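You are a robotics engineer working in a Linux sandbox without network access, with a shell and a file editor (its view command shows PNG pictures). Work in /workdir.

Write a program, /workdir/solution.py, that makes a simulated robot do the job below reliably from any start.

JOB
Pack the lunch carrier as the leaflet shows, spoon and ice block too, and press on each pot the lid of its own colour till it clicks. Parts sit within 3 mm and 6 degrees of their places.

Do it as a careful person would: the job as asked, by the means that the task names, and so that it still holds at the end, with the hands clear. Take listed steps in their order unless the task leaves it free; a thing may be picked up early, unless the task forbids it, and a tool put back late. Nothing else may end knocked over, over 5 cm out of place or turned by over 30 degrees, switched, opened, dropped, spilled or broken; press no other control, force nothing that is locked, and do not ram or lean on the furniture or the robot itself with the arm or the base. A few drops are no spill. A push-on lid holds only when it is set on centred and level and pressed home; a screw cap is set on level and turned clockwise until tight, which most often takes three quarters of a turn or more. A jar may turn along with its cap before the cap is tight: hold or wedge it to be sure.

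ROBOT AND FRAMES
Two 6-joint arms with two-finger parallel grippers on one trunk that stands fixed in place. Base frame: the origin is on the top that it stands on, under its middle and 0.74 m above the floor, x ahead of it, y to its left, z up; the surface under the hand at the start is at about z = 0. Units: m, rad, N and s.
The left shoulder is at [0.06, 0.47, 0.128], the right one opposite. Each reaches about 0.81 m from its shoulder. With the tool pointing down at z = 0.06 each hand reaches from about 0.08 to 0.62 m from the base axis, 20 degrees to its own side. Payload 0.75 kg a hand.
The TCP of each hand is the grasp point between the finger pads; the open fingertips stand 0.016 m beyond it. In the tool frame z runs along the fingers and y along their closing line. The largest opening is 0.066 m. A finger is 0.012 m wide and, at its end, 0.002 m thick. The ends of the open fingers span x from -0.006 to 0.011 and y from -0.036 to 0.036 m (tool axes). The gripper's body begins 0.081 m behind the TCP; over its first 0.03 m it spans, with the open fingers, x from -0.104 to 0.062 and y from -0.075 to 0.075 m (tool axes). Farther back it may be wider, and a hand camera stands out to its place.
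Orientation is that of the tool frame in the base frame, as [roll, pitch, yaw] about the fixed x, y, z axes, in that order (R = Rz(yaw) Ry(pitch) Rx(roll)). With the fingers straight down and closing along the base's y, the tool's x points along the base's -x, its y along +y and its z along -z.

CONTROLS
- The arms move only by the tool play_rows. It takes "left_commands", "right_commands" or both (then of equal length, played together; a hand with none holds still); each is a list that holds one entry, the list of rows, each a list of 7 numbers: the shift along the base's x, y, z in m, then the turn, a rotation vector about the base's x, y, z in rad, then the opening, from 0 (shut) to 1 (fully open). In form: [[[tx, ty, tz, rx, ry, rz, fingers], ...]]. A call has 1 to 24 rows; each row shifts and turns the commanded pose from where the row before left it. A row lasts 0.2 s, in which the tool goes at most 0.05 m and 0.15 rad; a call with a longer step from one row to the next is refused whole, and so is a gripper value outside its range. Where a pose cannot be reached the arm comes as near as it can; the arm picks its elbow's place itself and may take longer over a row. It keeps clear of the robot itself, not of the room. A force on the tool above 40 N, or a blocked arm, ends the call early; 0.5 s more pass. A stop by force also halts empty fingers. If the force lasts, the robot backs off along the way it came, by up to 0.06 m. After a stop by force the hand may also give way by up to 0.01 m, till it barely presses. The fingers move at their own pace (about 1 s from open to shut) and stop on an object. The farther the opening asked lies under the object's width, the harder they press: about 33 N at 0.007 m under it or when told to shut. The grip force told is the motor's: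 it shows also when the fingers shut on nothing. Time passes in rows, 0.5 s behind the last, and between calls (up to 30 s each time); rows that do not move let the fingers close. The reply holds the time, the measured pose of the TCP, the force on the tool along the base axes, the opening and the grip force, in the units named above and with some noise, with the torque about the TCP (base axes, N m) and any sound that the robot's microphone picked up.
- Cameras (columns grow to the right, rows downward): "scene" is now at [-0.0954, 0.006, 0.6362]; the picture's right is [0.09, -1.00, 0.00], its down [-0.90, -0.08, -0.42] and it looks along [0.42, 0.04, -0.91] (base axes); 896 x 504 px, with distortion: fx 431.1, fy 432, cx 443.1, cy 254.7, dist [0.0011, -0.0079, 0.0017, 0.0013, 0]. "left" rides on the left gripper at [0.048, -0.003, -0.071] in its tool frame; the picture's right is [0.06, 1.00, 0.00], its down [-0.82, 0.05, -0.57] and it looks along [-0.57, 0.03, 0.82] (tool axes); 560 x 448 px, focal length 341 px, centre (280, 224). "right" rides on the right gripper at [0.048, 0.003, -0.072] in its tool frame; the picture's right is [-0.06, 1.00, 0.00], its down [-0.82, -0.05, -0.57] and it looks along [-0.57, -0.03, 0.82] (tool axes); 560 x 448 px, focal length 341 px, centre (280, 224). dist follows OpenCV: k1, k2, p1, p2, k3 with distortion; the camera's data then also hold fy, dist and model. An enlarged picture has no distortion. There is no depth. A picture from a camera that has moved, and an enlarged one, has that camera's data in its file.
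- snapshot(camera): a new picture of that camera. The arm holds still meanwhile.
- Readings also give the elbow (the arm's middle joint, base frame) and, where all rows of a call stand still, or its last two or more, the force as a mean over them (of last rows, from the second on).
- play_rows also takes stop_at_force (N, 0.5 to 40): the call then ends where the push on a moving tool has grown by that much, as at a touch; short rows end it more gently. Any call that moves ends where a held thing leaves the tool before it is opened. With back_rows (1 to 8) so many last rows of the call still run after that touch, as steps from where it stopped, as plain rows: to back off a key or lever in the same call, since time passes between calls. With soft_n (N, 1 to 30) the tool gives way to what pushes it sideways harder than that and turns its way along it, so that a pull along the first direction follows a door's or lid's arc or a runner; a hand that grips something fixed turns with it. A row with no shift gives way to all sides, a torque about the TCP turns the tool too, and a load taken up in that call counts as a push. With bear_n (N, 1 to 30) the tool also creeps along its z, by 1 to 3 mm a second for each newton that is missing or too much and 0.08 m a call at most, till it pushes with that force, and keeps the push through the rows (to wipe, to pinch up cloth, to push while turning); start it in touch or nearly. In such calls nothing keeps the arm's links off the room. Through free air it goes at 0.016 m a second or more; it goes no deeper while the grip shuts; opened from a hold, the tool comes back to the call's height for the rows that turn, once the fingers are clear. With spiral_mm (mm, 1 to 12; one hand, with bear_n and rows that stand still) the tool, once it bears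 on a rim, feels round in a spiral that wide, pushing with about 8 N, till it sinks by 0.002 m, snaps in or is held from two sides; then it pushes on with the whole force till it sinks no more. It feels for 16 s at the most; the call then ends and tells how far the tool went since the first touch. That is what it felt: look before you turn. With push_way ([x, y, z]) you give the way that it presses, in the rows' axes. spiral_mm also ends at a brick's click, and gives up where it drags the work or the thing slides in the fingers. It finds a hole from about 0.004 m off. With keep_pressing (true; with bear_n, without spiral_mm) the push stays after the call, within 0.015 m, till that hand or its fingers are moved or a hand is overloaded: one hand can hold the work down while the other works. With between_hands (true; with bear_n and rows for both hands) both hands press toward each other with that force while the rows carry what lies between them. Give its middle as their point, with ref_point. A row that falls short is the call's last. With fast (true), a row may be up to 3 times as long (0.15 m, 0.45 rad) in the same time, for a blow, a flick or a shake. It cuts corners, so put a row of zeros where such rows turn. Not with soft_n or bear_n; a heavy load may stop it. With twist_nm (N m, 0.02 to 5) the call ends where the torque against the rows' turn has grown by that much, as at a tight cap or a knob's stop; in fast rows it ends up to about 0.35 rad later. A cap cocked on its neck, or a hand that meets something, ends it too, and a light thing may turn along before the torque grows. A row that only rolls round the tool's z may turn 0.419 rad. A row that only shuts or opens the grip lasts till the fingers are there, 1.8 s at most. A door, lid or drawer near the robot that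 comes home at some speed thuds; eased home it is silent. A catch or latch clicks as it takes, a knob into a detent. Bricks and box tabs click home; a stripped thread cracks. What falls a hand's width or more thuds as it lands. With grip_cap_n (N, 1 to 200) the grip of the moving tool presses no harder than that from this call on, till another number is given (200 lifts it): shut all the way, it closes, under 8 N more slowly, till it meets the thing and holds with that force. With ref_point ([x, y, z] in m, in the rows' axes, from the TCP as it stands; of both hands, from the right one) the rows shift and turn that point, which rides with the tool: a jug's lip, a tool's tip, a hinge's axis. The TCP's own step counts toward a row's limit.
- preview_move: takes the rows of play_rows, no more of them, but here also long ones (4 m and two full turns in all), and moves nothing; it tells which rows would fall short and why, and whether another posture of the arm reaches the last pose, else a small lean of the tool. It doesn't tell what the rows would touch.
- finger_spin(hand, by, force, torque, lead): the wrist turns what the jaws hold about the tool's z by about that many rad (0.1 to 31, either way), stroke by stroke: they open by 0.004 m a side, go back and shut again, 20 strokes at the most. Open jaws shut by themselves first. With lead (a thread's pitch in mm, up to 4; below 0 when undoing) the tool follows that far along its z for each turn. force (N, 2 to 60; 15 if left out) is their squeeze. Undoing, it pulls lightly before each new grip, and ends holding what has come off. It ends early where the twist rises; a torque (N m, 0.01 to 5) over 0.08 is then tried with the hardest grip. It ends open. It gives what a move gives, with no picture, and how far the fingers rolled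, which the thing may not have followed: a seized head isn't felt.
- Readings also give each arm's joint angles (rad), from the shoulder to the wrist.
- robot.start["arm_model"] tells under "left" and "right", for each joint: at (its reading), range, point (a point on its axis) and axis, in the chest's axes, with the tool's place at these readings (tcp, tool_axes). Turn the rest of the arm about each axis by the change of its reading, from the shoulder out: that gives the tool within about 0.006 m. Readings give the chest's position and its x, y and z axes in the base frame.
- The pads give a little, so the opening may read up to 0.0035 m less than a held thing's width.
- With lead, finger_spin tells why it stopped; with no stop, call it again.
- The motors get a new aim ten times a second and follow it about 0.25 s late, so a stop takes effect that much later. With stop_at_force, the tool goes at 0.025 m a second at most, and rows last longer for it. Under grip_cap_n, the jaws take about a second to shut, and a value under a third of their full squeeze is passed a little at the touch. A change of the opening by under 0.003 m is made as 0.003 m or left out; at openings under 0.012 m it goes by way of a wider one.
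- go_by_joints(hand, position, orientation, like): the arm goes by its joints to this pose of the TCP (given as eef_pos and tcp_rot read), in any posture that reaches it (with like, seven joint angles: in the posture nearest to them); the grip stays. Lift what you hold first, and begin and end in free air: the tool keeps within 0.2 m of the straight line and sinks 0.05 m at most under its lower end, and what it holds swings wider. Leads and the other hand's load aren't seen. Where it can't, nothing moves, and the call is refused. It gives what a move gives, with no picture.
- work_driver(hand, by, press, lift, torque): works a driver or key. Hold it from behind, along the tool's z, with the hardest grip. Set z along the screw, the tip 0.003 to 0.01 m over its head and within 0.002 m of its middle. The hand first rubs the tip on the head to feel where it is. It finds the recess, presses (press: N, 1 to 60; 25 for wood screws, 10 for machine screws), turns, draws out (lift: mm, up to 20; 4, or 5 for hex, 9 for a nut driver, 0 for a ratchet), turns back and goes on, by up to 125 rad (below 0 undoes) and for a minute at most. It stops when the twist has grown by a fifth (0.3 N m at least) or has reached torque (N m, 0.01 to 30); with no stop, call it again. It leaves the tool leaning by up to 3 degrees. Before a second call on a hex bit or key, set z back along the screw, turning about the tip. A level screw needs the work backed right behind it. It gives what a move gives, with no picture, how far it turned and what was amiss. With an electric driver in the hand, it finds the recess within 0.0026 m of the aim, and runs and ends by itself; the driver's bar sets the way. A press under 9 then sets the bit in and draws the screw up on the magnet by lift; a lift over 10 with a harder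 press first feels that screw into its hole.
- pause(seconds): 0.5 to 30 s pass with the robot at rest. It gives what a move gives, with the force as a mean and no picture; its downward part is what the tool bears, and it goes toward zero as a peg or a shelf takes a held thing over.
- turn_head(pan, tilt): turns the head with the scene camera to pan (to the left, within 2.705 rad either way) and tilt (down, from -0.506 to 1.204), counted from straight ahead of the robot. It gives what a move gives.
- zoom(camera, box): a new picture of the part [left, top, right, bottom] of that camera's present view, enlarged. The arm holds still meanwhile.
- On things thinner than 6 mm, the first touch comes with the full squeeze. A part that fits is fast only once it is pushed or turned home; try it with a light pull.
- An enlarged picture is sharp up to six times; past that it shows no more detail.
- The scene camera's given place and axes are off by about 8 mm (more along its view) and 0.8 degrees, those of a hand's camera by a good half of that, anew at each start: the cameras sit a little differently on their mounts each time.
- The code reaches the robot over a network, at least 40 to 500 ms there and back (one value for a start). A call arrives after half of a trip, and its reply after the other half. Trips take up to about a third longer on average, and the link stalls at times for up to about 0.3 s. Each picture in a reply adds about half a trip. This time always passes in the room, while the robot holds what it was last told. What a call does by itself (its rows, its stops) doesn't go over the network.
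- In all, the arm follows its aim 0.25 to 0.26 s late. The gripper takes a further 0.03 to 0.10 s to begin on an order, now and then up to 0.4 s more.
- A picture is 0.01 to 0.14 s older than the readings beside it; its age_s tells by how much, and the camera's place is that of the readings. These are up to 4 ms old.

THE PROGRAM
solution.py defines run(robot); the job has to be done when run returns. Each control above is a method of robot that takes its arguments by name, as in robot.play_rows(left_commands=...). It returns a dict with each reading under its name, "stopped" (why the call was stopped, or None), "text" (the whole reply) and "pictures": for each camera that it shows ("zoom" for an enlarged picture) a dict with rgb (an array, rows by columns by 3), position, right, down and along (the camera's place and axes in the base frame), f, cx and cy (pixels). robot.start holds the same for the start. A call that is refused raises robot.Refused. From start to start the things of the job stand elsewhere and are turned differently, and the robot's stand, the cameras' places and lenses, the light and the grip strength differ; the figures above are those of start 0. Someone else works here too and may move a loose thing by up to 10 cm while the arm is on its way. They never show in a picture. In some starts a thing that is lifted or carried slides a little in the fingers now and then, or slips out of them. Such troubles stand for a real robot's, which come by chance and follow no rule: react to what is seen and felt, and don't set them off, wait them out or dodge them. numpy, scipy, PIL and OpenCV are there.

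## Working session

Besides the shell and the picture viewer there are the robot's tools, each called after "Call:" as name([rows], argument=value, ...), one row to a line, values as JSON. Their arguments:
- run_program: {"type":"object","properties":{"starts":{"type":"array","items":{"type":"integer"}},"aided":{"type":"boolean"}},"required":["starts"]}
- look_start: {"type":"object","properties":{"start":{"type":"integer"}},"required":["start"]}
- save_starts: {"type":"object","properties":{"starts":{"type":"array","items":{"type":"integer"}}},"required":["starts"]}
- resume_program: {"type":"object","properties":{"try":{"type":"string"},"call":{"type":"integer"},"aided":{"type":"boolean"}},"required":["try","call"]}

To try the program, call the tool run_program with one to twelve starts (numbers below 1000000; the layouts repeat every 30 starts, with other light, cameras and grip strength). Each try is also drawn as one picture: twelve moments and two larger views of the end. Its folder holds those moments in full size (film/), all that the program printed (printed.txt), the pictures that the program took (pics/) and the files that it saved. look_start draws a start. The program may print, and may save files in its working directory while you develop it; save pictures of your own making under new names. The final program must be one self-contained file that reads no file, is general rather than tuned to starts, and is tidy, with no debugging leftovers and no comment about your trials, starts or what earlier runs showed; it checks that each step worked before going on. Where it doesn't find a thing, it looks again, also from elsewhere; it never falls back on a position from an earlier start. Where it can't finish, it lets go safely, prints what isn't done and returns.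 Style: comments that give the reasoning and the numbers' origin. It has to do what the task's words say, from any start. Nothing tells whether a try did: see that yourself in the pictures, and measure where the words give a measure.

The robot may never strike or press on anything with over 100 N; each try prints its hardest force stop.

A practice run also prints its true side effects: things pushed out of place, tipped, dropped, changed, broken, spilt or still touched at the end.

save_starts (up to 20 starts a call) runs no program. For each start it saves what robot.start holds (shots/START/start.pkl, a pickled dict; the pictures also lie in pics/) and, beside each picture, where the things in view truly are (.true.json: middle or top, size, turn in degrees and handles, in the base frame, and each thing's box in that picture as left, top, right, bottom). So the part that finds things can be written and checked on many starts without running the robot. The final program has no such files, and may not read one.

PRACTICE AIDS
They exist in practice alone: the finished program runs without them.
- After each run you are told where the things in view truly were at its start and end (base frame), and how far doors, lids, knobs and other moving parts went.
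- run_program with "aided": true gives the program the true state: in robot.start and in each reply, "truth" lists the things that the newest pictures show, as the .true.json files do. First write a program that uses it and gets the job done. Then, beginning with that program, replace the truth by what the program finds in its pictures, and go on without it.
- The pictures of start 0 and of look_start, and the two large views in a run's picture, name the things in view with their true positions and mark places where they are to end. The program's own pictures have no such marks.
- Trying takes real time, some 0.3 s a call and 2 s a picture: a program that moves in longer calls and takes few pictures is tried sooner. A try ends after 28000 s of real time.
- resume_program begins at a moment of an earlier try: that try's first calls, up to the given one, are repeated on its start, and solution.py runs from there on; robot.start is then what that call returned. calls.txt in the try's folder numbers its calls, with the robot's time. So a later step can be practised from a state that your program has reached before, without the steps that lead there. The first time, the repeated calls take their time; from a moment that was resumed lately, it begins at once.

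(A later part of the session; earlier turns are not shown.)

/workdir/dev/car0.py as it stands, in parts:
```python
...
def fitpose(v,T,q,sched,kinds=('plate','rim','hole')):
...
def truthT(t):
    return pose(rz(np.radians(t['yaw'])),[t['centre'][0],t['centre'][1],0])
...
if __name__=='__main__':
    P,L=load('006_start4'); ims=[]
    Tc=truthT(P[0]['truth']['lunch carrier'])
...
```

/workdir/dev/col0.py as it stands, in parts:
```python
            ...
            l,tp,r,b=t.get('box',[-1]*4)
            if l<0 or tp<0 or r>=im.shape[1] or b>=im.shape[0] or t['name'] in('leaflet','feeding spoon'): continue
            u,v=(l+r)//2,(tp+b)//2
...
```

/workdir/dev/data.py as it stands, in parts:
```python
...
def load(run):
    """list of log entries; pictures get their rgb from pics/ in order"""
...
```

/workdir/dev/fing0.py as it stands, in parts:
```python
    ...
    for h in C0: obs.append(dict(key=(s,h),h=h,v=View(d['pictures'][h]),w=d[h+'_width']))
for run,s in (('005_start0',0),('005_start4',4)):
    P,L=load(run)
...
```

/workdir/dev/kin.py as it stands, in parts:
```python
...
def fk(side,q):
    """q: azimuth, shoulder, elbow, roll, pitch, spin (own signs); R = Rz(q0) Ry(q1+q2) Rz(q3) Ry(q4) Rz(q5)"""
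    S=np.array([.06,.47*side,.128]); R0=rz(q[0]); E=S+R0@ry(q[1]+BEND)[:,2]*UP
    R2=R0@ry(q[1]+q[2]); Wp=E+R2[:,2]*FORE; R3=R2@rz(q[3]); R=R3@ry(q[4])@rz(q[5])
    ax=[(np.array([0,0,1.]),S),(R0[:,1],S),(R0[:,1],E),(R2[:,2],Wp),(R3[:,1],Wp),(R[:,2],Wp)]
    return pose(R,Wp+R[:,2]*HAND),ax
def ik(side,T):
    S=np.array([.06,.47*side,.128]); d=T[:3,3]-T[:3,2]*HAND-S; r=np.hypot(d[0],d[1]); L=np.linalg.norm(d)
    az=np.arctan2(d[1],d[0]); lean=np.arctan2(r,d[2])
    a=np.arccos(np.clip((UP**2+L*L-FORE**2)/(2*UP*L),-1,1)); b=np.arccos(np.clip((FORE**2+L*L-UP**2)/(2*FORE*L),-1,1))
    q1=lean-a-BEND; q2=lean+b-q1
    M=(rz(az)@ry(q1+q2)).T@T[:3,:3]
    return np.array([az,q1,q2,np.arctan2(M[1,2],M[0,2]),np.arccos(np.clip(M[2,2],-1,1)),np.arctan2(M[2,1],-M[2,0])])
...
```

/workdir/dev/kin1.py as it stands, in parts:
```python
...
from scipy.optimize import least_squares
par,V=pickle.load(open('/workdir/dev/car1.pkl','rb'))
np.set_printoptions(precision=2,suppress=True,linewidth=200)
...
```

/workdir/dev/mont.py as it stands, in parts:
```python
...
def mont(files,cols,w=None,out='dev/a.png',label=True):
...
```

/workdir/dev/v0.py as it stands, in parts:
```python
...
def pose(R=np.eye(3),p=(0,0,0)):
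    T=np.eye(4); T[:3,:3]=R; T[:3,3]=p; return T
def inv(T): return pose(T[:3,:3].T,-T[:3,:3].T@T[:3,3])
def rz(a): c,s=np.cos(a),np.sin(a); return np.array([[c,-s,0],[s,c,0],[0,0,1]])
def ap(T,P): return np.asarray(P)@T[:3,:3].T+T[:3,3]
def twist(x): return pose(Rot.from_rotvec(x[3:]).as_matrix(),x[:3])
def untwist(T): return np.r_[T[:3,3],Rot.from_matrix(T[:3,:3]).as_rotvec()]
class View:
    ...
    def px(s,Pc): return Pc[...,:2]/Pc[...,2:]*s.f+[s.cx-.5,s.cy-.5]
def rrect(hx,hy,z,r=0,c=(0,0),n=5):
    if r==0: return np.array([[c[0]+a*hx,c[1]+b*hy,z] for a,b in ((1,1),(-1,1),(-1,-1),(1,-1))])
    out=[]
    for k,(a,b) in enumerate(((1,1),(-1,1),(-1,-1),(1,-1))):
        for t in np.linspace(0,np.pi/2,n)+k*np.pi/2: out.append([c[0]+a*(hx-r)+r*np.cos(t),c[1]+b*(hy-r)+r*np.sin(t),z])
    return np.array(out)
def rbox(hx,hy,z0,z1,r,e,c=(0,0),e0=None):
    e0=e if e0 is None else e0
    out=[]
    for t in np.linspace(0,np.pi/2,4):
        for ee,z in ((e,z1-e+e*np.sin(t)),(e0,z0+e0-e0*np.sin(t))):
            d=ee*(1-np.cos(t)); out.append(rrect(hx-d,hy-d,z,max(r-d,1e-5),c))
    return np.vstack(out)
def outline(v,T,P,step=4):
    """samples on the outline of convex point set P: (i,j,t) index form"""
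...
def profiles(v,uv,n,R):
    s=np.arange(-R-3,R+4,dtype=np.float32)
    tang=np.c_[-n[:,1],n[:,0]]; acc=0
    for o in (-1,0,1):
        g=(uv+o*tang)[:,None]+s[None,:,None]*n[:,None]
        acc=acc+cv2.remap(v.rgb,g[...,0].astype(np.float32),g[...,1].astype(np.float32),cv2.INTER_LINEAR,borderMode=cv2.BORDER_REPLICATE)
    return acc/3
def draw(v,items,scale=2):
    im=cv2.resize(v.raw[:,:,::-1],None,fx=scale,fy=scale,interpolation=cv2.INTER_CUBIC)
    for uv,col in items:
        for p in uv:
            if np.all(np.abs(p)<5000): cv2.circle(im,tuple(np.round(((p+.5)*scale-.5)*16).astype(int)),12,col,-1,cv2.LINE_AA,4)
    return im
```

View /workdir/dev/a.png

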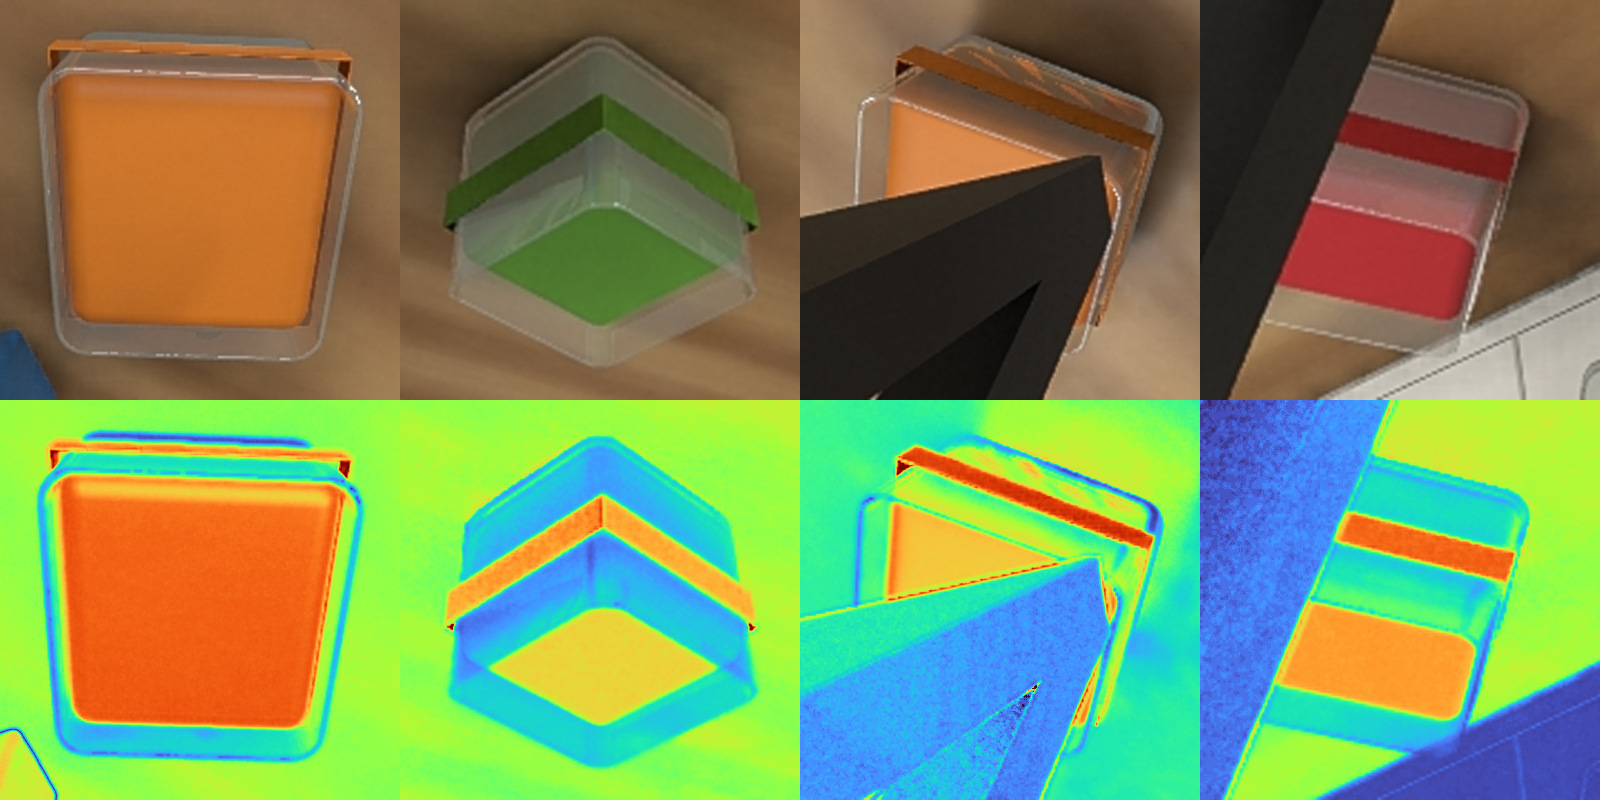

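```bash
cd /workdir; cat > dev/parts0.py <<'E'
import sys; sys.path.insert(0,'/workdir/dev')
from kin import *; from v0 import *; import pickle; from data import load; from mont import mont
import car0
from scipy.optimize import least_squares
np.set_printoptions(precision=2,suppress=True,linewidth=200)
C0={'left':pose(Rot.from_rotvec([-0.4902,-0.4619,1.4595]).as_matrix(),[.0476,-.0028,-.0713]),'right':pose(Rot.from_rotvec([-0.4692,-0.498,1.5745]).as_matrix(),[.0474,.0028,-.0718])}
SIDE={'left':1,'right':-1}
cpar,V=pickle.load(open('/workdir/dev/car1.pkl','rb'))
def camT(x,h,Tv):
    T=fk(SIDE[h],ik(SIDE[h],Tv@inv(C0[h]))+x[:6])[0]@twist(x[6:12])@C0[h]; T[:3,3]+=x[12:15]; return T
CAL={}
for run in ('005_start0','005_start4'):
  for h in C0:
    W=[w for w in V if w['run']==run and w['cam']==h and w['good']>.6 and not w['zoom']]
    f=lambda x:np.r_[np.concatenate([untwist(inv(camT(x,h,w['Tv']))@w['Tc']@twist([x[15],x[16],0,0,0,x[17]])@inv(w['T']))/([.0004]*3+[.002]*3) for w in W]),x/np.r_[[.05]*6,[.004]*3,[.008]*3,[.003]*3,.0004,.0004,.005]]
    CAL[run[4:],h]=least_squares(f,np.zeros(18),loss='soft_l1').x
HUE=dict(red=(0,14),orange=(27,11),yellow=(49,12),green=(95,28),blue=(207,18),purple=(275,30),pink=(342,18))
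COL={'carrot pot':'orange','pea pot':'green','plum pot':'purple','mango pot':'yellow','beetroot pot':'red','ice block':'blue','feeding spoon':'pink'}
def tint(rgb,c):
    hsv=cv2.cvtColor(rgb,cv2.COLOR_RGB2HSV); m,w=HUE[c]
    return hsv[...,1]*hsv[...,2]/(hsv[...,2]+12)*np.clip(2-2*np.abs((hsv[...,0]-m+180)%360-180)/w+1,0,1)
def through(X,o,z,half):
    Y=o+(X-o)*((z-o[2])/(X[:,2]-o[2]))[:,None]; return (np.abs(Y[:,:2])<half).all(1)
par={'pot':dict(fh=.023,fz=.036,fe=.002,fr=.005,rh=.0235,rr=.005,rz=.044,bh=.0253,b0=.019,b1=.026),
     'lid':dict(h=.028,z=.013,r=.001,e=.001),'ice':dict(hx=.025,hy=.012,z=.06,r=.002,e=.002),'spoon':dict(x0=-.071,x1=.019,hy=.006,z=.012,r=.003,e=.003)}
def model(kind,q):
    if kind=='pot':
        M=[(rbox(q['fh'],q['fh'],.02,q['fz'],q['fr'],q['fe']),lambda X,o:through(X,o,q['rz'],q['rh']-.0015)&(X[:,2]>.03)),(rrect(q['rh'],q['rh'],q['rz'],q['rr']),lambda X,o:through(X,o,q['fz'],q['fh']-.002))]
        for k in range(4):
            R=rz(k*np.pi/2); M.append((np.array([[q['bh'],y*q['bh'],z] for y in (-1,1) for z in (q['b0'],q['b1'])])@R.T,lambda X,o,R=R:((o-X)@R[:,0]>.25*np.linalg.norm(o-X,axis=1))))
        return M
    T=lambda X,o:np.ones(len(X),bool)
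    if kind=='lid': return [(rbox(q['h'],q['h'],0,q['z'],q['r'],q['e'],e0=.0001),T)]
    if kind=='ice': return [(rbox(q['hx'],q['hy'],0,q['z'],q['r'],q['e']),T)]
    return [(rbox((q['x1']-q['x0'])/2,q['hy'],0,q['z'],q['r'],q['e'],c=((q['x1']+q['x0'])/2,0)),T)]
def measure(v,T,M,col,R):
    o=inv(T)[:3,3]; out=[]
    for m,(P,vis) in enumerate(M):
        i,j,t,n=outline(v,T,P,3); X=P[i]+(P[j]-P[i])*t[:,None]; uv=v.px(ap(T,X))
        ok=(uv>4).all(1)&(uv<[v.w-5,v.h-5]).all(1)&vis(X,o)
        if not ok.any(): continue
        i,j,t,n,X,uv=[a[ok] for a in (i,j,t,n,X,uv)]
        pr=profiles(v,uv,n,R); F=tint(pr,col); g=np.linalg.norm(pr[:,2:]-pr[:,:-2],axis=2)[:,1:-1]; gm=g[:,1:-1]; s=np.arange(-R,R+1)
        drop=F[:,1:-5]-F[:,5:-1]; dark=pr.max(2)[:,6:]<45
        sc=np.where((gm>=g[:,:-2])&(gm>=g[:,2:])&(drop>.1)&~dark,np.minimum(drop,.3)*np.exp(-.5*(s/(.7*R))**2),0); k=sc.argmax(1); r=np.arange(len(k))
        a,b,c=g[r,k],g[r,k+1],g[r,k+2]; off=s[k]+.5*(a-c)/np.minimum(a-2*b+c,-1e-6); ok=sc[r,k]>0
        out.append((m,i[ok],j[ok],t[ok],n[ok],(uv+off[:,None]*n)[ok]))
    return out
obs={k:[] for k in par}
for run in ('005_start0','005_start4','006_start4'):
    P,L=load(run); tr=L[0][2]['truth']
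    for p in P:
        if p['cam']=='scene' or p['read'][p['cam']+'_width']<.06: continue
        v=View(p); Tc=camT(CAL[run[4:],p['cam']],p['cam'],v.T)
        for t in tr:
            n=t['name']; kind='lid' if 'lid' in n else 'pot' if 'pot' in n else 'ice' if 'ice' in n else 'spoon' if 'spoon' in n else None
            if not kind: continue
            To=car0.truthT(t); c=ap(inv(Tc),t['centre']); uv=v.px(c)
            if c[2]>.05 and c[2]<.3 and (uv>20).all() and (uv<[540,430]).all() and v.rgb[int(uv[1]),int(uv[0])].max()>60:
                obs[kind].append(dict(v=v,Tc=Tc,To=To,key=(run[4:],n),col=COL.get(n,n.split()[0]),d=c[2],x=np.zeros(6)))
ims=[]
for kind,O in obs.items():
    q=par[kind]; names=list(q); keys=sorted({o['key'] for o in O}); G={k:np.zeros(3) for k in keys}; q0=np.array(list(q.values()))
    def TT(o,g,x): return inv(o['Tc']@twist(x))@o['To']@twist([g[0],g[1],0,0,0,g[2]])
    for R in (10,8,6,4,3,3,3):
        M=model(kind,q)
        for o in O: o['ms']=measure(o['v'],TT(o,G[o['key']],o['x']),M,o['col'],R)
        nq=len(names); N=nq+3*len(keys)+6*len(O)
        for it in range(2):
            H=np.zeros((N,N)); b=np.zeros(N); allr=[]; qv=np.array([q[k] for k in names])
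            Ms=[model(kind,dict(zip(names,qv+1e-6*e))) for e in np.eye(nq)]; M=model(kind,q)
            for a,o in enumerate(O):
                if not o['ms']: continue
                def res(M,g,x):
                    X=np.vstack([M[m][0][i]+(M[m][0][j]-M[m][0][i])*t[:,None] for m,i,j,t,n,tg in o['ms']])
                    return ((np.vstack([m[5] for m in o['ms']])-o['v'].px(ap(TT(o,g,x),X)))*np.vstack([m[4] for m in o['ms']])).sum(1)
                g,x=G[o['key']],o['x']; r=res(M,g,x); allr.append(r)
                J=(np.array([res(m,g,x) for m in Ms]+[res(M,g+1e-6*e[:3],x+1e-6*e[3:]) for e in np.eye(9)])-r).T/1e-6
                w=1/(1+(r/max(.4,R/4))**2)/1.0; ix=np.r_[:nq,nq+3*keys.index(o['key'])+np.arange(3),nq+3*len(keys)+6*a+np.arange(6)]
                H[np.ix_(ix,ix)]+=(J.T*w)@J; b[ix]-=(J.T*w)@r
            pr=np.r_[[.002 if k!='rz' else .0002 for k in names],np.tile([.001,.001,.01],len(keys)),np.tile([.0006]*3+[.002]*3,len(O))]
            cur=np.r_[qv-q0,np.concatenate([G[k] for k in keys]),np.concatenate([o['x'] for o in O])]
            dx=np.linalg.solve(H+np.diag(1/pr**2),b-cur/pr**2); q.update(zip(names,qv+dx[:nq]))
            for i,k in enumerate(keys): G[k]+=dx[nq+3*i:][:3]
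            for a,o in enumerate(O): o['x']+=dx[nq+3*len(keys)+6*a:][:6]
    allr=np.concatenate(allr); print(kind,len(O),len(allr),np.median(np.abs(allr)).round(3),{k:round(float(x)*1e3,2) for k,x in q.items()})
    for o in sorted(O,key=lambda o:o['d'])[0:7:3]:
        T=TT(o,G[o['key']],o['x']); pts=[]
        for P,vis in model(kind,q):
            i,j,t,n=outline(o['v'],T,P,4); X=P[i]+(P[j]-P[i])*t[:,None]; pts.append(o['v'].px(ap(T,X[vis(X,inv(T)[:3,3])])))
        pts=np.vstack(pts); im=cv2.copyMakeBorder(draw(o['v'],[(pts,(255,255,0))],2),400,400,400,400,0); c=(pts.mean(0)*2+400).astype(int); ims.append(im[c[1]-190:c[1]+190,c[0]-190:c[0]+190])
mont(ims,4)
pickle.dump(CAL,open('/workdir/dev/cal0.pkl','wb'))
E
time python3 dev/parts0.py
```

```text
pot 11 1030 0.092 {'fh': 23.74, 'fz': 36.34, 'fe': 4.56, 'fr': 5.01, 'rh': 24.31, 'rr': 6.17, 'rz': 43.89, 'bh': 25.16, 'b0': 19.76, 'b1': 28.61}
lid 20 1361 0.092 {'h': 27.88, 'z': 13.37, 'r': 0.87, 'e': 1.9}
ice 7 645 0.108 {'hx': 24.81, 'hy': 11.95, 'z': 59.59, 'r': 2.67, 'e': 2.39}
spoon 3 191 0.07 {'x0': -71.0, 'x1': 22.41, 'hy': 7.01, 'z': 12.15, 'r': 0.49, 'e': 3.94}
real	0m5.754s
user	0m5.657s
sys	0m0.255s
```

View /workdir/dev/a.png

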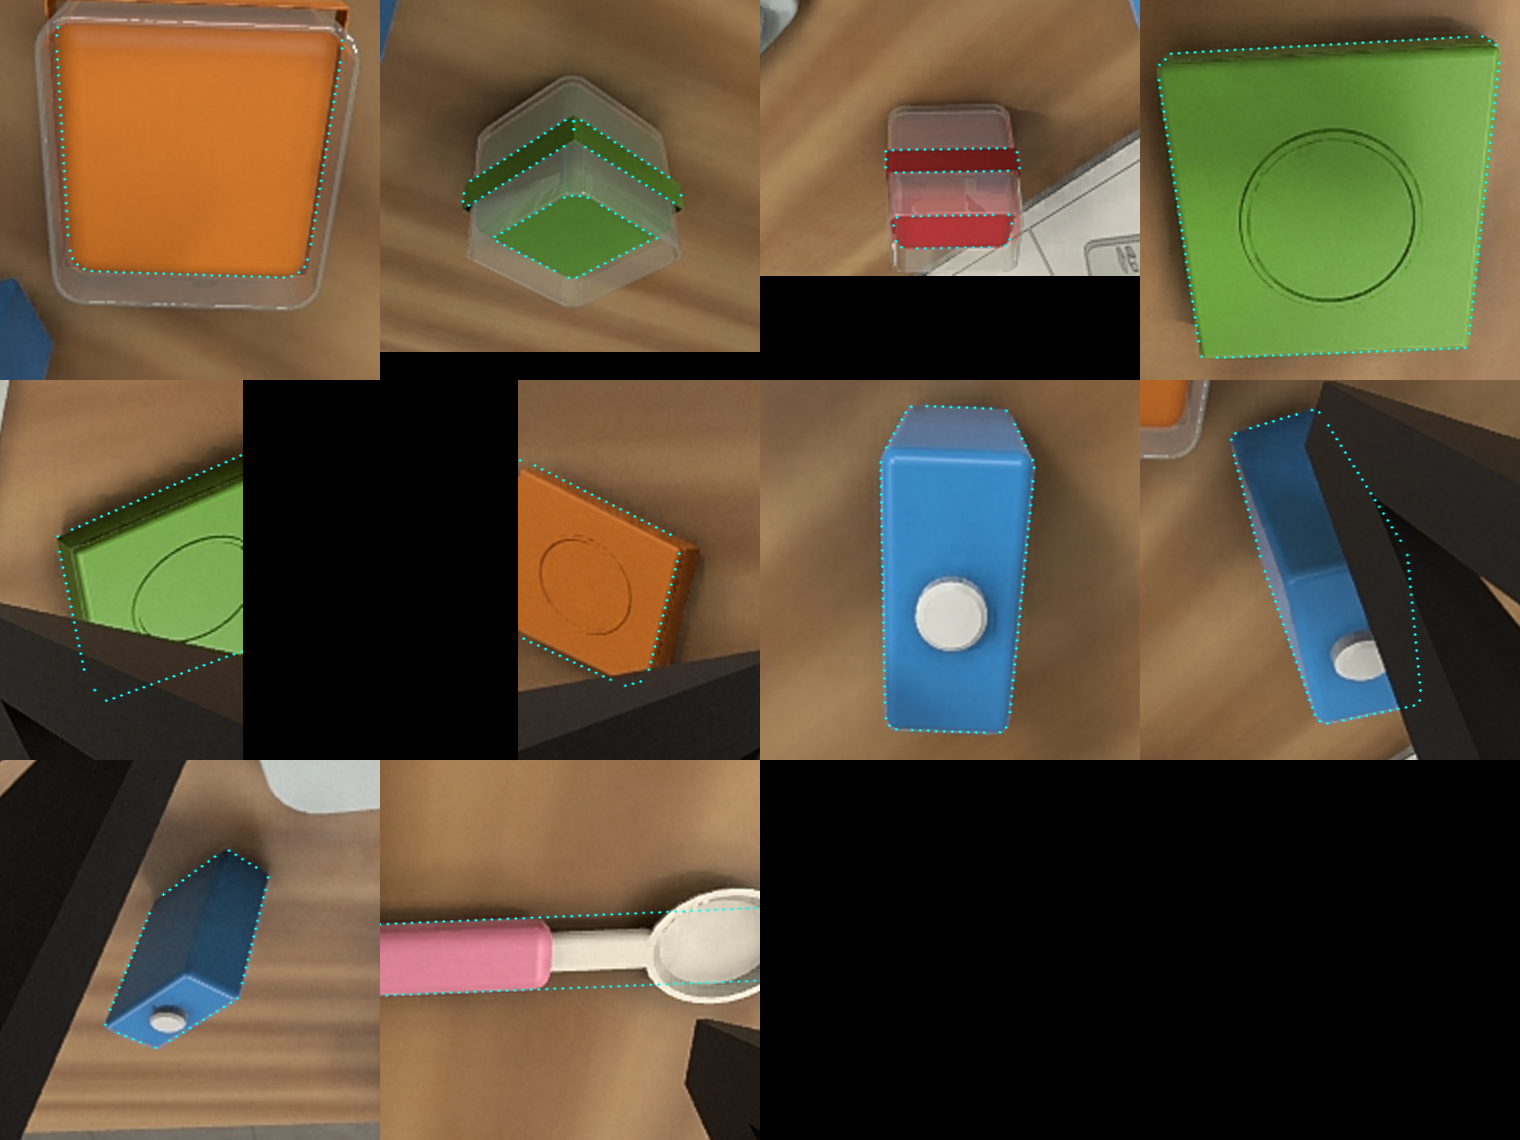

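```bash
cd /workdir; sed -i "s/'spoon':dict(x0=-.071,x1=.019,hy=.006,z=.012,r=.003,e=.003)/'spoon':dict(x0=-.019,x1=.071,hy=.007,z=.012,r=.003,e=.003)/" dev/parts0.py; python3 dev/parts0.py | tail -1
cat > dev/cr0.py <<'E'
import sys; sys.path.insert(0,'/workdir/dev')
src=open('/workdir/dev/parts0.py').read().split("HUE=dict")[0]; exec(src)
P,L=load('006_start4'); Tc=car0.truthT(P[0]['truth']['lunch carrier'])@twist([*CAL['start4','right'][15:17],0,0,0,CAL['start4','right'][17]])
Ts={}
for k in (5,7,9,11,19):
    v=View(P[k]); T=inv(camT(CAL['start4','right'],'right',v.T))@Tc
    T2,r,ms=car0.fitpose(v,T,cpar,[4,3,3]); print(k,len(r),np.median(np.abs(r)),untwist(inv(T)@T2)*1e3); Ts[k+1]=T2
def tri(obs):
    A=0;b=0
    for k,uv in obs:
        v=View(P[k]); Ti=inv(Ts[k]); d=Ti[:3,:3]@np.array([(uv[0]+.5-v.cx)/v.f,(uv[1]+.5-v.cy)/v.f,1]); d/=np.linalg.norm(d); M=np.eye(3)-np.outer(d,d); A=A+M; b=b+M@Ti[:3,3]
    X=np.linalg.solve(A,b); print(X*1e3,[np.round(View(P[k]).px(ap(Ts[k],X))-uv,1).tolist() for k,uv in obs])
print('stop top corners')
tri([(6,(240,141)),(10,(216,299)),(12,(272,137)),(20,(404,170))])
tri([(6,(397,156)),(10,(222,153)),(12,(387,29)),(20,(379,311))])
print('cradle 2 top outer corners')
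tri([(6,(393,269)),(10,(355,148)),(12,(465,118)),(20,(269,315))])
tri([(6,(250,276)),(10,(351,291)),(12,(368,221)),(20,(259,178))])
print('cradle 2 floor corners')
tri([(6,(274,251)),(12,(374,188))]); tri([(6,(365,246)),(12,(436,122))])
im=[]
for k in (8,10,6,20):
    v=View(P[k]); pts=[]
    for x in (0,.06):
        for z,hy in ((.0148,.008),(.026,.012)):
            R=rrect(.004,hy,z,c=(x,-.08)); pts+= [R[i]+(R[i-1]-R[i])*t for i in range(4) for t in np.linspace(0,1,12)]
    im.append(draw(v,[(v.px(ap(Ts[k],np.array(pts))),(0,0,255))],1)[60:330,170:440])
mont([cv2.resize(i,None,fx=1.5,fy=1.5) for i in im],4)
E
python3 dev/cr0.py
```

```text
spoon 3 403 0.071 {'x0': -19.24, 'x1': 70.65, 'hy': 7.05, 'z': 11.96, 'r': 3.65, 'e': 3.99}
5 550 0.12252786667322296 [ 0.02  0.36 -0.4  -1.67 -0.34  0.08]
7 750 0.10301319695863981 [-0.    0.46 -0.27 -1.59 -0.47 -0.38]
9 611 0.09486801703369835 [ 0.26  0.61 -0.37 -0.77  0.04 -1.21]
11 813 0.1077124530578227 [-0.03  0.49 -0.36 -0.75 -0.48 -0.23]
19 209 0.11387496164076376 [-0.22  0.01 -0.79  0.16 -4.51  0.98]
stop top corners
[ 70.09 -71.23  27.1 ] [[-1.0, 0.5], [-1.4, -0.2], [-0.4, -0.4], [-1.8, 0.7]]
[ 66.77 -94.78  26.99] [[-0.2, -1.2], [-1.4, 0.2], [0.6, 0.9], [-1.2, 0.4]]
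cradle 2 top outer corners
[ 48.29 -94.49  27.57] [[-1.5, -0.5], [-0.1, 0.4], [0.1, -1.3], [-1.2, 1.0]]
[ 48.26 -71.33  27.41] [[1.6, -0.6], [-0.4, 0.0], [-2.8, 0.7], [-2.6, 1.3]]
cradle 2 floor corners
[ 48.33 -75.11  18.2 ] [[0.7, -0.6], [-0.1, 1.0]]
[ 49.08 -90.68  20.2 ] [[-0.6, 0.5], [0.1, -0.8]]
```

View /workdir/dev/a.png

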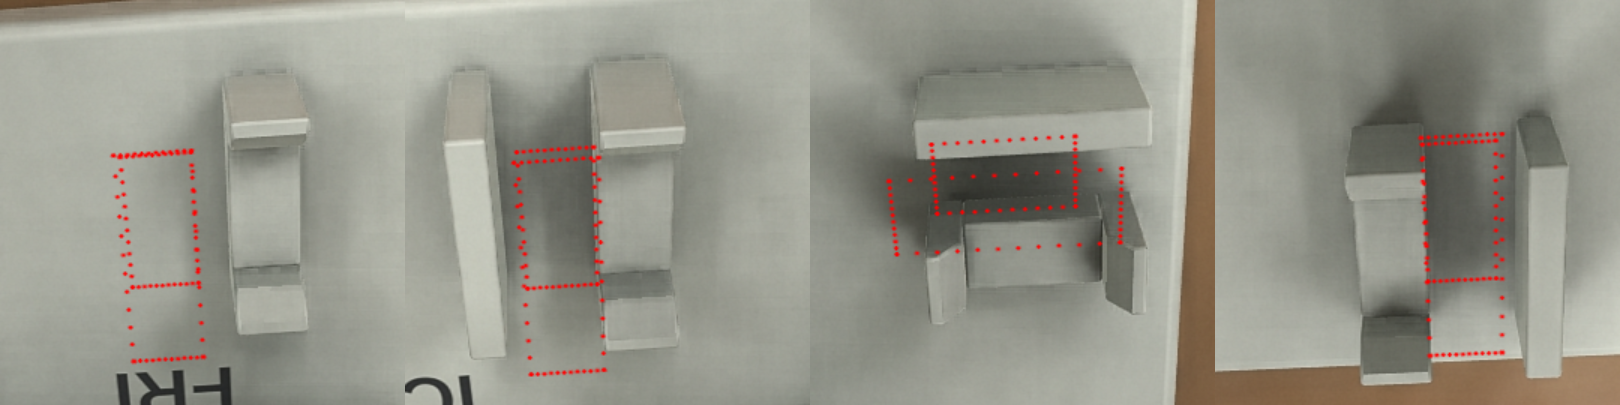

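```bash
cd /workdir; cat > dev/leaf0.py <<'E'
import sys; sys.path.insert(0,'/workdir/dev')
from v0 import *; import json
from scipy.optimize import least_squares
np.set_printoptions(precision=1,suppress=True,linewidth=200)
def V(n):
    p=json.load(open(f'runs/004_start0/pics/{n}.json')); p['rgb']=cv2.imread(f'runs/004_start0/pics/{n}.png')[:,:,::-1].copy(); return View(p)
v=V('004_zoom')
uv=np.array([[173,473],[772,431],[137,34],[766,4]])
def f(x):
    T=pose(rz(x[2]),[x[0],x[1],0])@twist([0,0,0,x[5],0,0]); a=x[3]; L=x[4]
    P=np.array([[-.21,0,.004],[.21,0,.004],[-.21,L*np.sin(a),.004+L*np.cos(a)],[.21,L*np.sin(a),.004+L*np.cos(a)]])
    return np.r_[(v.px(ap(inv(v.T@twist([0,0,x[6],0,x[7],x[8]]))@T,P))-uv).ravel(),x[5]/.01,x[6]/.008,x[7]/.01,x[8]/.01,(.004+L*np.cos(a)-.265)/.001]
s=least_squares(f,[.485,-.066,-np.pi/2,.3,.28,0,0,0,0]); print(s.x*1e3,np.degrees(s.x[3]),s.fun)
L=s.x[4]
H=cv2.getPerspectiveTransform(uv.astype(np.float32),np.float32([[-.21,0],[.21,0],[-.21,L],[.21,L]]))
print(cv2.perspectiveTransform(np.float32([[[646,321],[687,318],[728,316],[647,362],[688,359],[729,356]]]),H)*1e3)
# rectify the plan panel from the sharper zoom
im=cv2.imread('runs/004_start0/pics/008_zoom.png')
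c=np.float32([[1394,689],[1482,683],[1570,677],[1396,776],[1484,770],[1572,764]])-[896,506]
H,_=cv2.findHomography(c,np.float32([[-80,61],[0,61],[80,61],[-80,-19],[0,-19],[80,-19]]))
print(cv2.perspectiveTransform(np.float32([[[1458,840],[1557,835],[1559,835],[1564,835],[1474,839],[1539,835],[1401,843]]])-[896,506],H))
E
python3 dev/leaf0.py
```

```text
[  506.7   -75.6 -1585.1   516.6   300.2     0.9    17.2    -4.      5.4] 29.598967799637975 [ 0.3  0.2 -0.5  0.1  0.2  0.   0.   0.   0.1  2.1 -0.4  0.5  0.1]
[[[121.8  85.8]
  [150.8  86.1]
  [179.8  85.6]
  [121.7  56.4]
  [150.8  56.6]
  [180.   56.8]]]
[[[-25.1 -81.6]
  [ 64.9 -83.2]
  [ 66.7 -83.4]
  [ 71.3 -83.7]
  [-10.5 -81.7]
  [ 48.6 -82.1]
  [-76.9 -80.8]]]
```

```bash
cd /workdir; ls; ls dev; wc -l dev/*.py; cat dev/v0.py
```

```text
dev
pics
runs
shots
solution.py
start0
a.png
b.png
cal0.pkl
car0.py
car1.pkl
car1.py
col0.py
cr0.py
data.py
explib.py
fing0.py
fr0.py
fr1.py
kin.py
kin0.py
kin1.py
leaf0.py
mont.py
parts0.py
pot0.py
s2.py
sheet.py
sheet0.png
sheet1.png
sheet2.png
sheet3.png
sheet4.png
v0.py
   61 dev/car0.py
   47 dev/car1.py
   24 dev/col0.py
   28 dev/cr0.py
   15 dev/data.py
   39 dev/explib.py
   52 dev/fing0.py
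   11 dev/fr0.py
   14 dev/fr1.py
   19 dev/kin.py
   43 dev/kin0.py
   32 dev/kin1.py
   21 dev/leaf0.py
   18 dev/mont.py
   93 dev/parts0.py
    8 dev/pot0.py
   12 dev/s2.py
   16 dev/sheet.py
   66 dev/v0.py
  619 total
"""first vision core, for measuring the parts"""
import numpy as np, cv2
from scipy.spatial.transform import Rotation as Rot
def pose(R=np.eye(3),p=(0,0,0)):
    T=np.eye(4); T[:3,:3]=R; T[:3,3]=p; return T
def inv(T): return pose(T[:3,:3].T,-T[:3,:3].T@T[:3,3])
def rz(a): c,s=np.cos(a),np.sin(a); return np.array([[c,-s,0],[s,c,0],[0,0,1]])
def ap(T,P): return np.asarray(P)@T[:3,:3].T+T[:3,3]
def twist(x): return pose(Rot.from_rotvec(x[3:]).as_matrix(),x[:3])
def untwist(T): return np.r_[T[:3,3],Rot.from_matrix(T[:3,:3]).as_rotvec()]
class View:
    def __init__(s,p):
        rgb=p['rgb']; s.f,s.cx,s.cy=p['f'],p['cx'],p['cy']
        if 'dist' in p:
            K=np.array([[s.f,0,s.cx],[0,p['fy'],s.cy],[0,0,1]]); K2=K.copy(); K2[1,1]=s.f
            rgb=cv2.undistort(rgb,K,np.array(p['dist']),None,K2)
        s.rgb=cv2.GaussianBlur(rgb.astype(np.float32),(0,0),0.7); s.raw=rgb
        U,_,V=np.linalg.svd(np.array([p['right'],p['down'],p['along']]).T)
        s.T=pose(U@V,p['position']); s.h,s.w=rgb.shape[:2]
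    def px(s,Pc): return Pc[...,:2]/Pc[...,2:]*s.f+[s.cx-.5,s.cy-.5]
def rrect(hx,hy,z,r=0,c=(0,0),n=5):
    if r==0: return np.array([[c[0]+a*hx,c[1]+b*hy,z] for a,b in ((1,1),(-1,1),(-1,-1),(1,-1))])
    out=[]
    for k,(a,b) in enumerate(((1,1),(-1,1),(-1,-1),(1,-1))):
        for t in np.linspace(0,np.pi/2,n)+k*np.pi/2: out.append([c[0]+a*(hx-r)+r*np.cos(t),c[1]+b*(hy-r)+r*np.sin(t),z])
    return np.array(out)
def rbox(hx,hy,z0,z1,r,e,c=(0,0),e0=None):
    e0=e if e0 is None else e0
    out=[]
    for t in np.linspace(0,np.pi/2,4):
        for ee,z in ((e,z1-e+e*np.sin(t)),(e0,z0+e0-e0*np.sin(t))):
            d=ee*(1-np.cos(t)); out.append(rrect(hx-d,hy-d,z,max(r-d,1e-5),c))
    return np.vstack(out)
def outline(v,T,P,step=4):
    """samples on the outline of convex point set P: (i,j,t) index form"""
    Pc=ap(T,P)
    if (Pc[:,2]<0.01).any():
        ok=np.flatnonzero(Pc[:,2]>=0.01)
        if len(ok)<3: return np.zeros(0,int),np.zeros(0,int),np.zeros(0),np.zeros((0,2))
    else: ok=np.arange(len(P))
    uv=v.px(Pc[ok]); h=cv2.convexHull(uv.astype(np.float32),returnPoints=False)[:,0]
    i=ok[h]; j=np.roll(i,-1); a=uv[h]; d=np.roll(a,-1,0)-a; L=np.linalg.norm(d,axis=1)+1e-9
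    cum=np.r_[0,np.cumsum(L)]; s=np.arange(step/2,cum[-1],step); k=np.searchsorted(cum,s)-1
    t=(s-cum[k])/L[k]
    keep=(L[k]<12)|((t*L[k]>3)&((1-t)*L[k]>3))
    zi,zj=Pc[i[k],2],Pc[j[k],2]; t=t*zi/(t*zi+(1-t)*zj)
    n=np.c_[d[k,1],-d[k,0]]/L[k,None]
    return i[k][keep],j[k][keep],t[keep],n[keep]
def boxhit(o,P,lo,hi):
    d=P-o; d=np.where(np.abs(d)<1e-9,1e-9,d)
    t0=(np.array(lo)-o)/d; t1=(np.array(hi)-o)/d
    a=np.minimum(t0,t1).max(1); b=np.maximum(t0,t1).min(1)
    return (a<b)&(b>0)&(a<1-0.002/np.linalg.norm(d,axis=1))
def profiles(v,uv,n,R):
    s=np.arange(-R-3,R+4,dtype=np.float32)
    tang=np.c_[-n[:,1],n[:,0]]; acc=0
    for o in (-1,0,1):
        g=(uv+o*tang)[:,None]+s[None,:,None]*n[:,None]
        acc=acc+cv2.remap(v.rgb,g[...,0].astype(np.float32),g[...,1].astype(np.float32),cv2.INTER_LINEAR,borderMode=cv2.BORDER_REPLICATE)
    return acc/3
def draw(v,items,scale=2):
    im=cv2.resize(v.raw[:,:,::-1],None,fx=scale,fy=scale,interpolation=cv2.INTER_CUBIC)
    for uv,col in items:
        for p in uv:
            if np.all(np.abs(p)<5000): cv2.circle(im,tuple(np.round(((p+.5)*scale-.5)*16).astype(int)),12,col,-1,cv2.LINE_AA,4)
    return im
```

```bash
cd /workdir; cat dev/kin.py; cat dev/explib.py; cat dev/data.py; cat dev/mont.py
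```

```text
import numpy as np
from scipy.spatial.transform import Rotation as Rot
from v0 import pose,inv,ap,rz,twist,untwist
def ry(a): c,s=np.cos(a),np.sin(a); return np.array([[c,0,s],[0,1,0],[-s,0,c]])
UP=np.hypot(.3,.06); BEND=np.arctan2(.06,.3); FORE=.3; HAND=.1997
def fk(side,q):
    """q: azimuth, shoulder, elbow, roll, pitch, spin (own signs); R = Rz(q0) Ry(q1+q2) Rz(q3) Ry(q4) Rz(q5)"""
    S=np.array([.06,.47*side,.128]); R0=rz(q[0]); E=S+R0@ry(q[1]+BEND)[:,2]*UP
    R2=R0@ry(q[1]+q[2]); Wp=E+R2[:,2]*FORE; R3=R2@rz(q[3]); R=R3@ry(q[4])@rz(q[5])
    ax=[(np.array([0,0,1.]),S),(R0[:,1],S),(R0[:,1],E),(R2[:,2],Wp),(R3[:,1],Wp),(R[:,2],Wp)]
    return pose(R,Wp+R[:,2]*HAND),ax
def ik(side,T):
    S=np.array([.06,.47*side,.128]); d=T[:3,3]-T[:3,2]*HAND-S; r=np.hypot(d[0],d[1]); L=np.linalg.norm(d)
    az=np.arctan2(d[1],d[0]); lean=np.arctan2(r,d[2])
    a=np.arccos(np.clip((UP**2+L*L-FORE**2)/(2*UP*L),-1,1)); b=np.arccos(np.clip((FORE**2+L*L-UP**2)/(2*FORE*L),-1,1))
    q1=lean-a-BEND; q2=lean+b-q1
    M=(rz(az)@ry(q1+q2)).T@T[:3,:3]
    return np.array([az,q1,q2,np.arctan2(M[1,2],M[0,2]),np.arccos(np.clip(M[2,2],-1,1)),np.arctan2(M[2,1],-M[2,0])])
def readT(r,h): return pose(Rot.from_euler('xyz',r[h+'_tcp_rot']).as_matrix(),r[h+'_eef_pos'])
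import numpy as np, pickle, time
from scipy.spatial.transform import Rotation as Rot
LOG=[]
class W:
    """logging wrapper"""
    def __init__(s,robot):
        s.r=robot; s.last=robot.start; s.n=0; s.grip={'left':1.0,'right':1.0}
        LOG.append(('start',{},s.strip(robot.start),None))
    def strip(s,r):
        r=dict(r); r['pictures']={k:{a:b for a,b in v.items() if a!='rgb'} for k,v in r.get('pictures',{}).items()}
        return r
    def call(s,name,tag=None,**k):
        s.n+=1
        r=getattr(s.r,name)(**k)
        LOG.append((name,k,s.strip(r),tag))
        if 'left_eef_pos' in r: s.last=r
        if r.get('stopped'): print('STOP',s.n,r['stopped'])
        return r
    def pose(s,h):
        return np.array(s.last[h+'_eef_pos']),Rot.from_euler('xyz',s.last[h+'_tcp_rot'])
    def rel(s,h,d,rv=(0,0,0),g=None,step=0.04,still=0,tag=None,**k):
        if g is not None: s.grip[h]=g
        d=np.array(d,float); rv=np.array(rv,float)
        n=max(1,int(np.ceil(np.linalg.norm(d)/step)),int(np.ceil(np.linalg.norm(rv)/0.14)))
        rows=[[*map(float,d/n),*map(float,rv/n),s.grip[h]]]*n+[[0,0,0,0,0,0,s.grip[h]]]*still
        for i in range(0,len(rows),24):
            r=s.call('play_rows',tag=tag,**{h+'_commands':[rows[i:i+24]]},**k)
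        return r
    def go(s,h,p,R,**k):
        p0,R0=s.pose(h)
        return s.rel(h,np.array(p)-p0,(R*R0.inv()).as_rotvec(),**k)
    def save(s):
        pickle.dump(LOG,open('log.pkl','wb'))
def down(yaw=0,tilt=0):
    """yaw: heading of the camera's view (deg); tilt>0: tip leans along the heading"""
    return Rot.from_euler('z',yaw,degrees=True)*Rot.from_euler('y',-tilt,degrees=True)*Rot.from_matrix(np.diag([-1.,1,-1]))
def proj(p,P):
    d=np.array(P)-p['position']; z=d@p['along']
    return p['cx']+p['f']*(d@p['right'])/z, p['cy']+p['f']*(d@p['down'])/z
import pickle,glob,cv2,numpy as np,os
def load(run):
    """list of log entries; pictures get their rgb from pics/ in order"""
    L=pickle.load(open(f'/workdir/runs/{run}/log.pkl','rb'))
    fs=sorted(glob.glob(f'/workdir/runs/{run}/pics/*.png'),key=lambda f:(int(os.path.basename(f).split('_')[0]),f))
    fs=[f for f in fs if not os.path.basename(f).startswith('000_')]
    out=[];k=0;last=None
    for name,kw,r,tag in L:
        if 'left_eef_pos' in r: last=r
        if name=='start': continue
        for c,p in r['pictures'].items():
            p=dict(p); p['file']=fs[k]; p['rgb']=cv2.imread(fs[k])[:,:,::-1].copy(); k+=1
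            p['cam']=kw.get('camera'); p['zoom']=c=='zoom'; p['read']=last; p['truth']={t['name']:t for t in r.get('truth',[])}; p['tag']=tag
            out.append(p)
    return out,L
import cv2,numpy as np,sys,os
def mont(files,cols,w=None,out='dev/a.png',label=True):
    ims=[]
    for f in files:
        im=cv2.imread(f) if isinstance(f,str) else f
        if w: im=cv2.resize(im,(w,int(round(im.shape[0]*w/im.shape[1]))),interpolation=cv2.INTER_AREA)
        im=im.copy()
        if label and isinstance(f,str): cv2.putText(im,os.path.basename(f)[:-4],(4,16),0,0.55,(0,255,255),1)
        ims.append(im)
    H=max(i.shape[0] for i in ims); Wd=max(i.shape[1] for i in ims)
    rows=(len(ims)+cols-1)//cols
    sh=np.zeros((rows*H,cols*Wd,3),np.uint8)
    for k,im in enumerate(ims): sh[k//cols*H:k//cols*H+im.shape[0],k%cols*Wd:k%cols*Wd+im.shape[1]]=im
    cv2.imwrite(out,sh)
if __name__=='__main__':
    import glob
    d=sys.argv[1]; cols=int(sys.argv[2]); w=int(sys.argv[3])
    mont([sorted(glob.glob(f'{d}/pics/{int(n):03d}_*.png'))[0] for n in sys.argv[4:]],cols,w)
```

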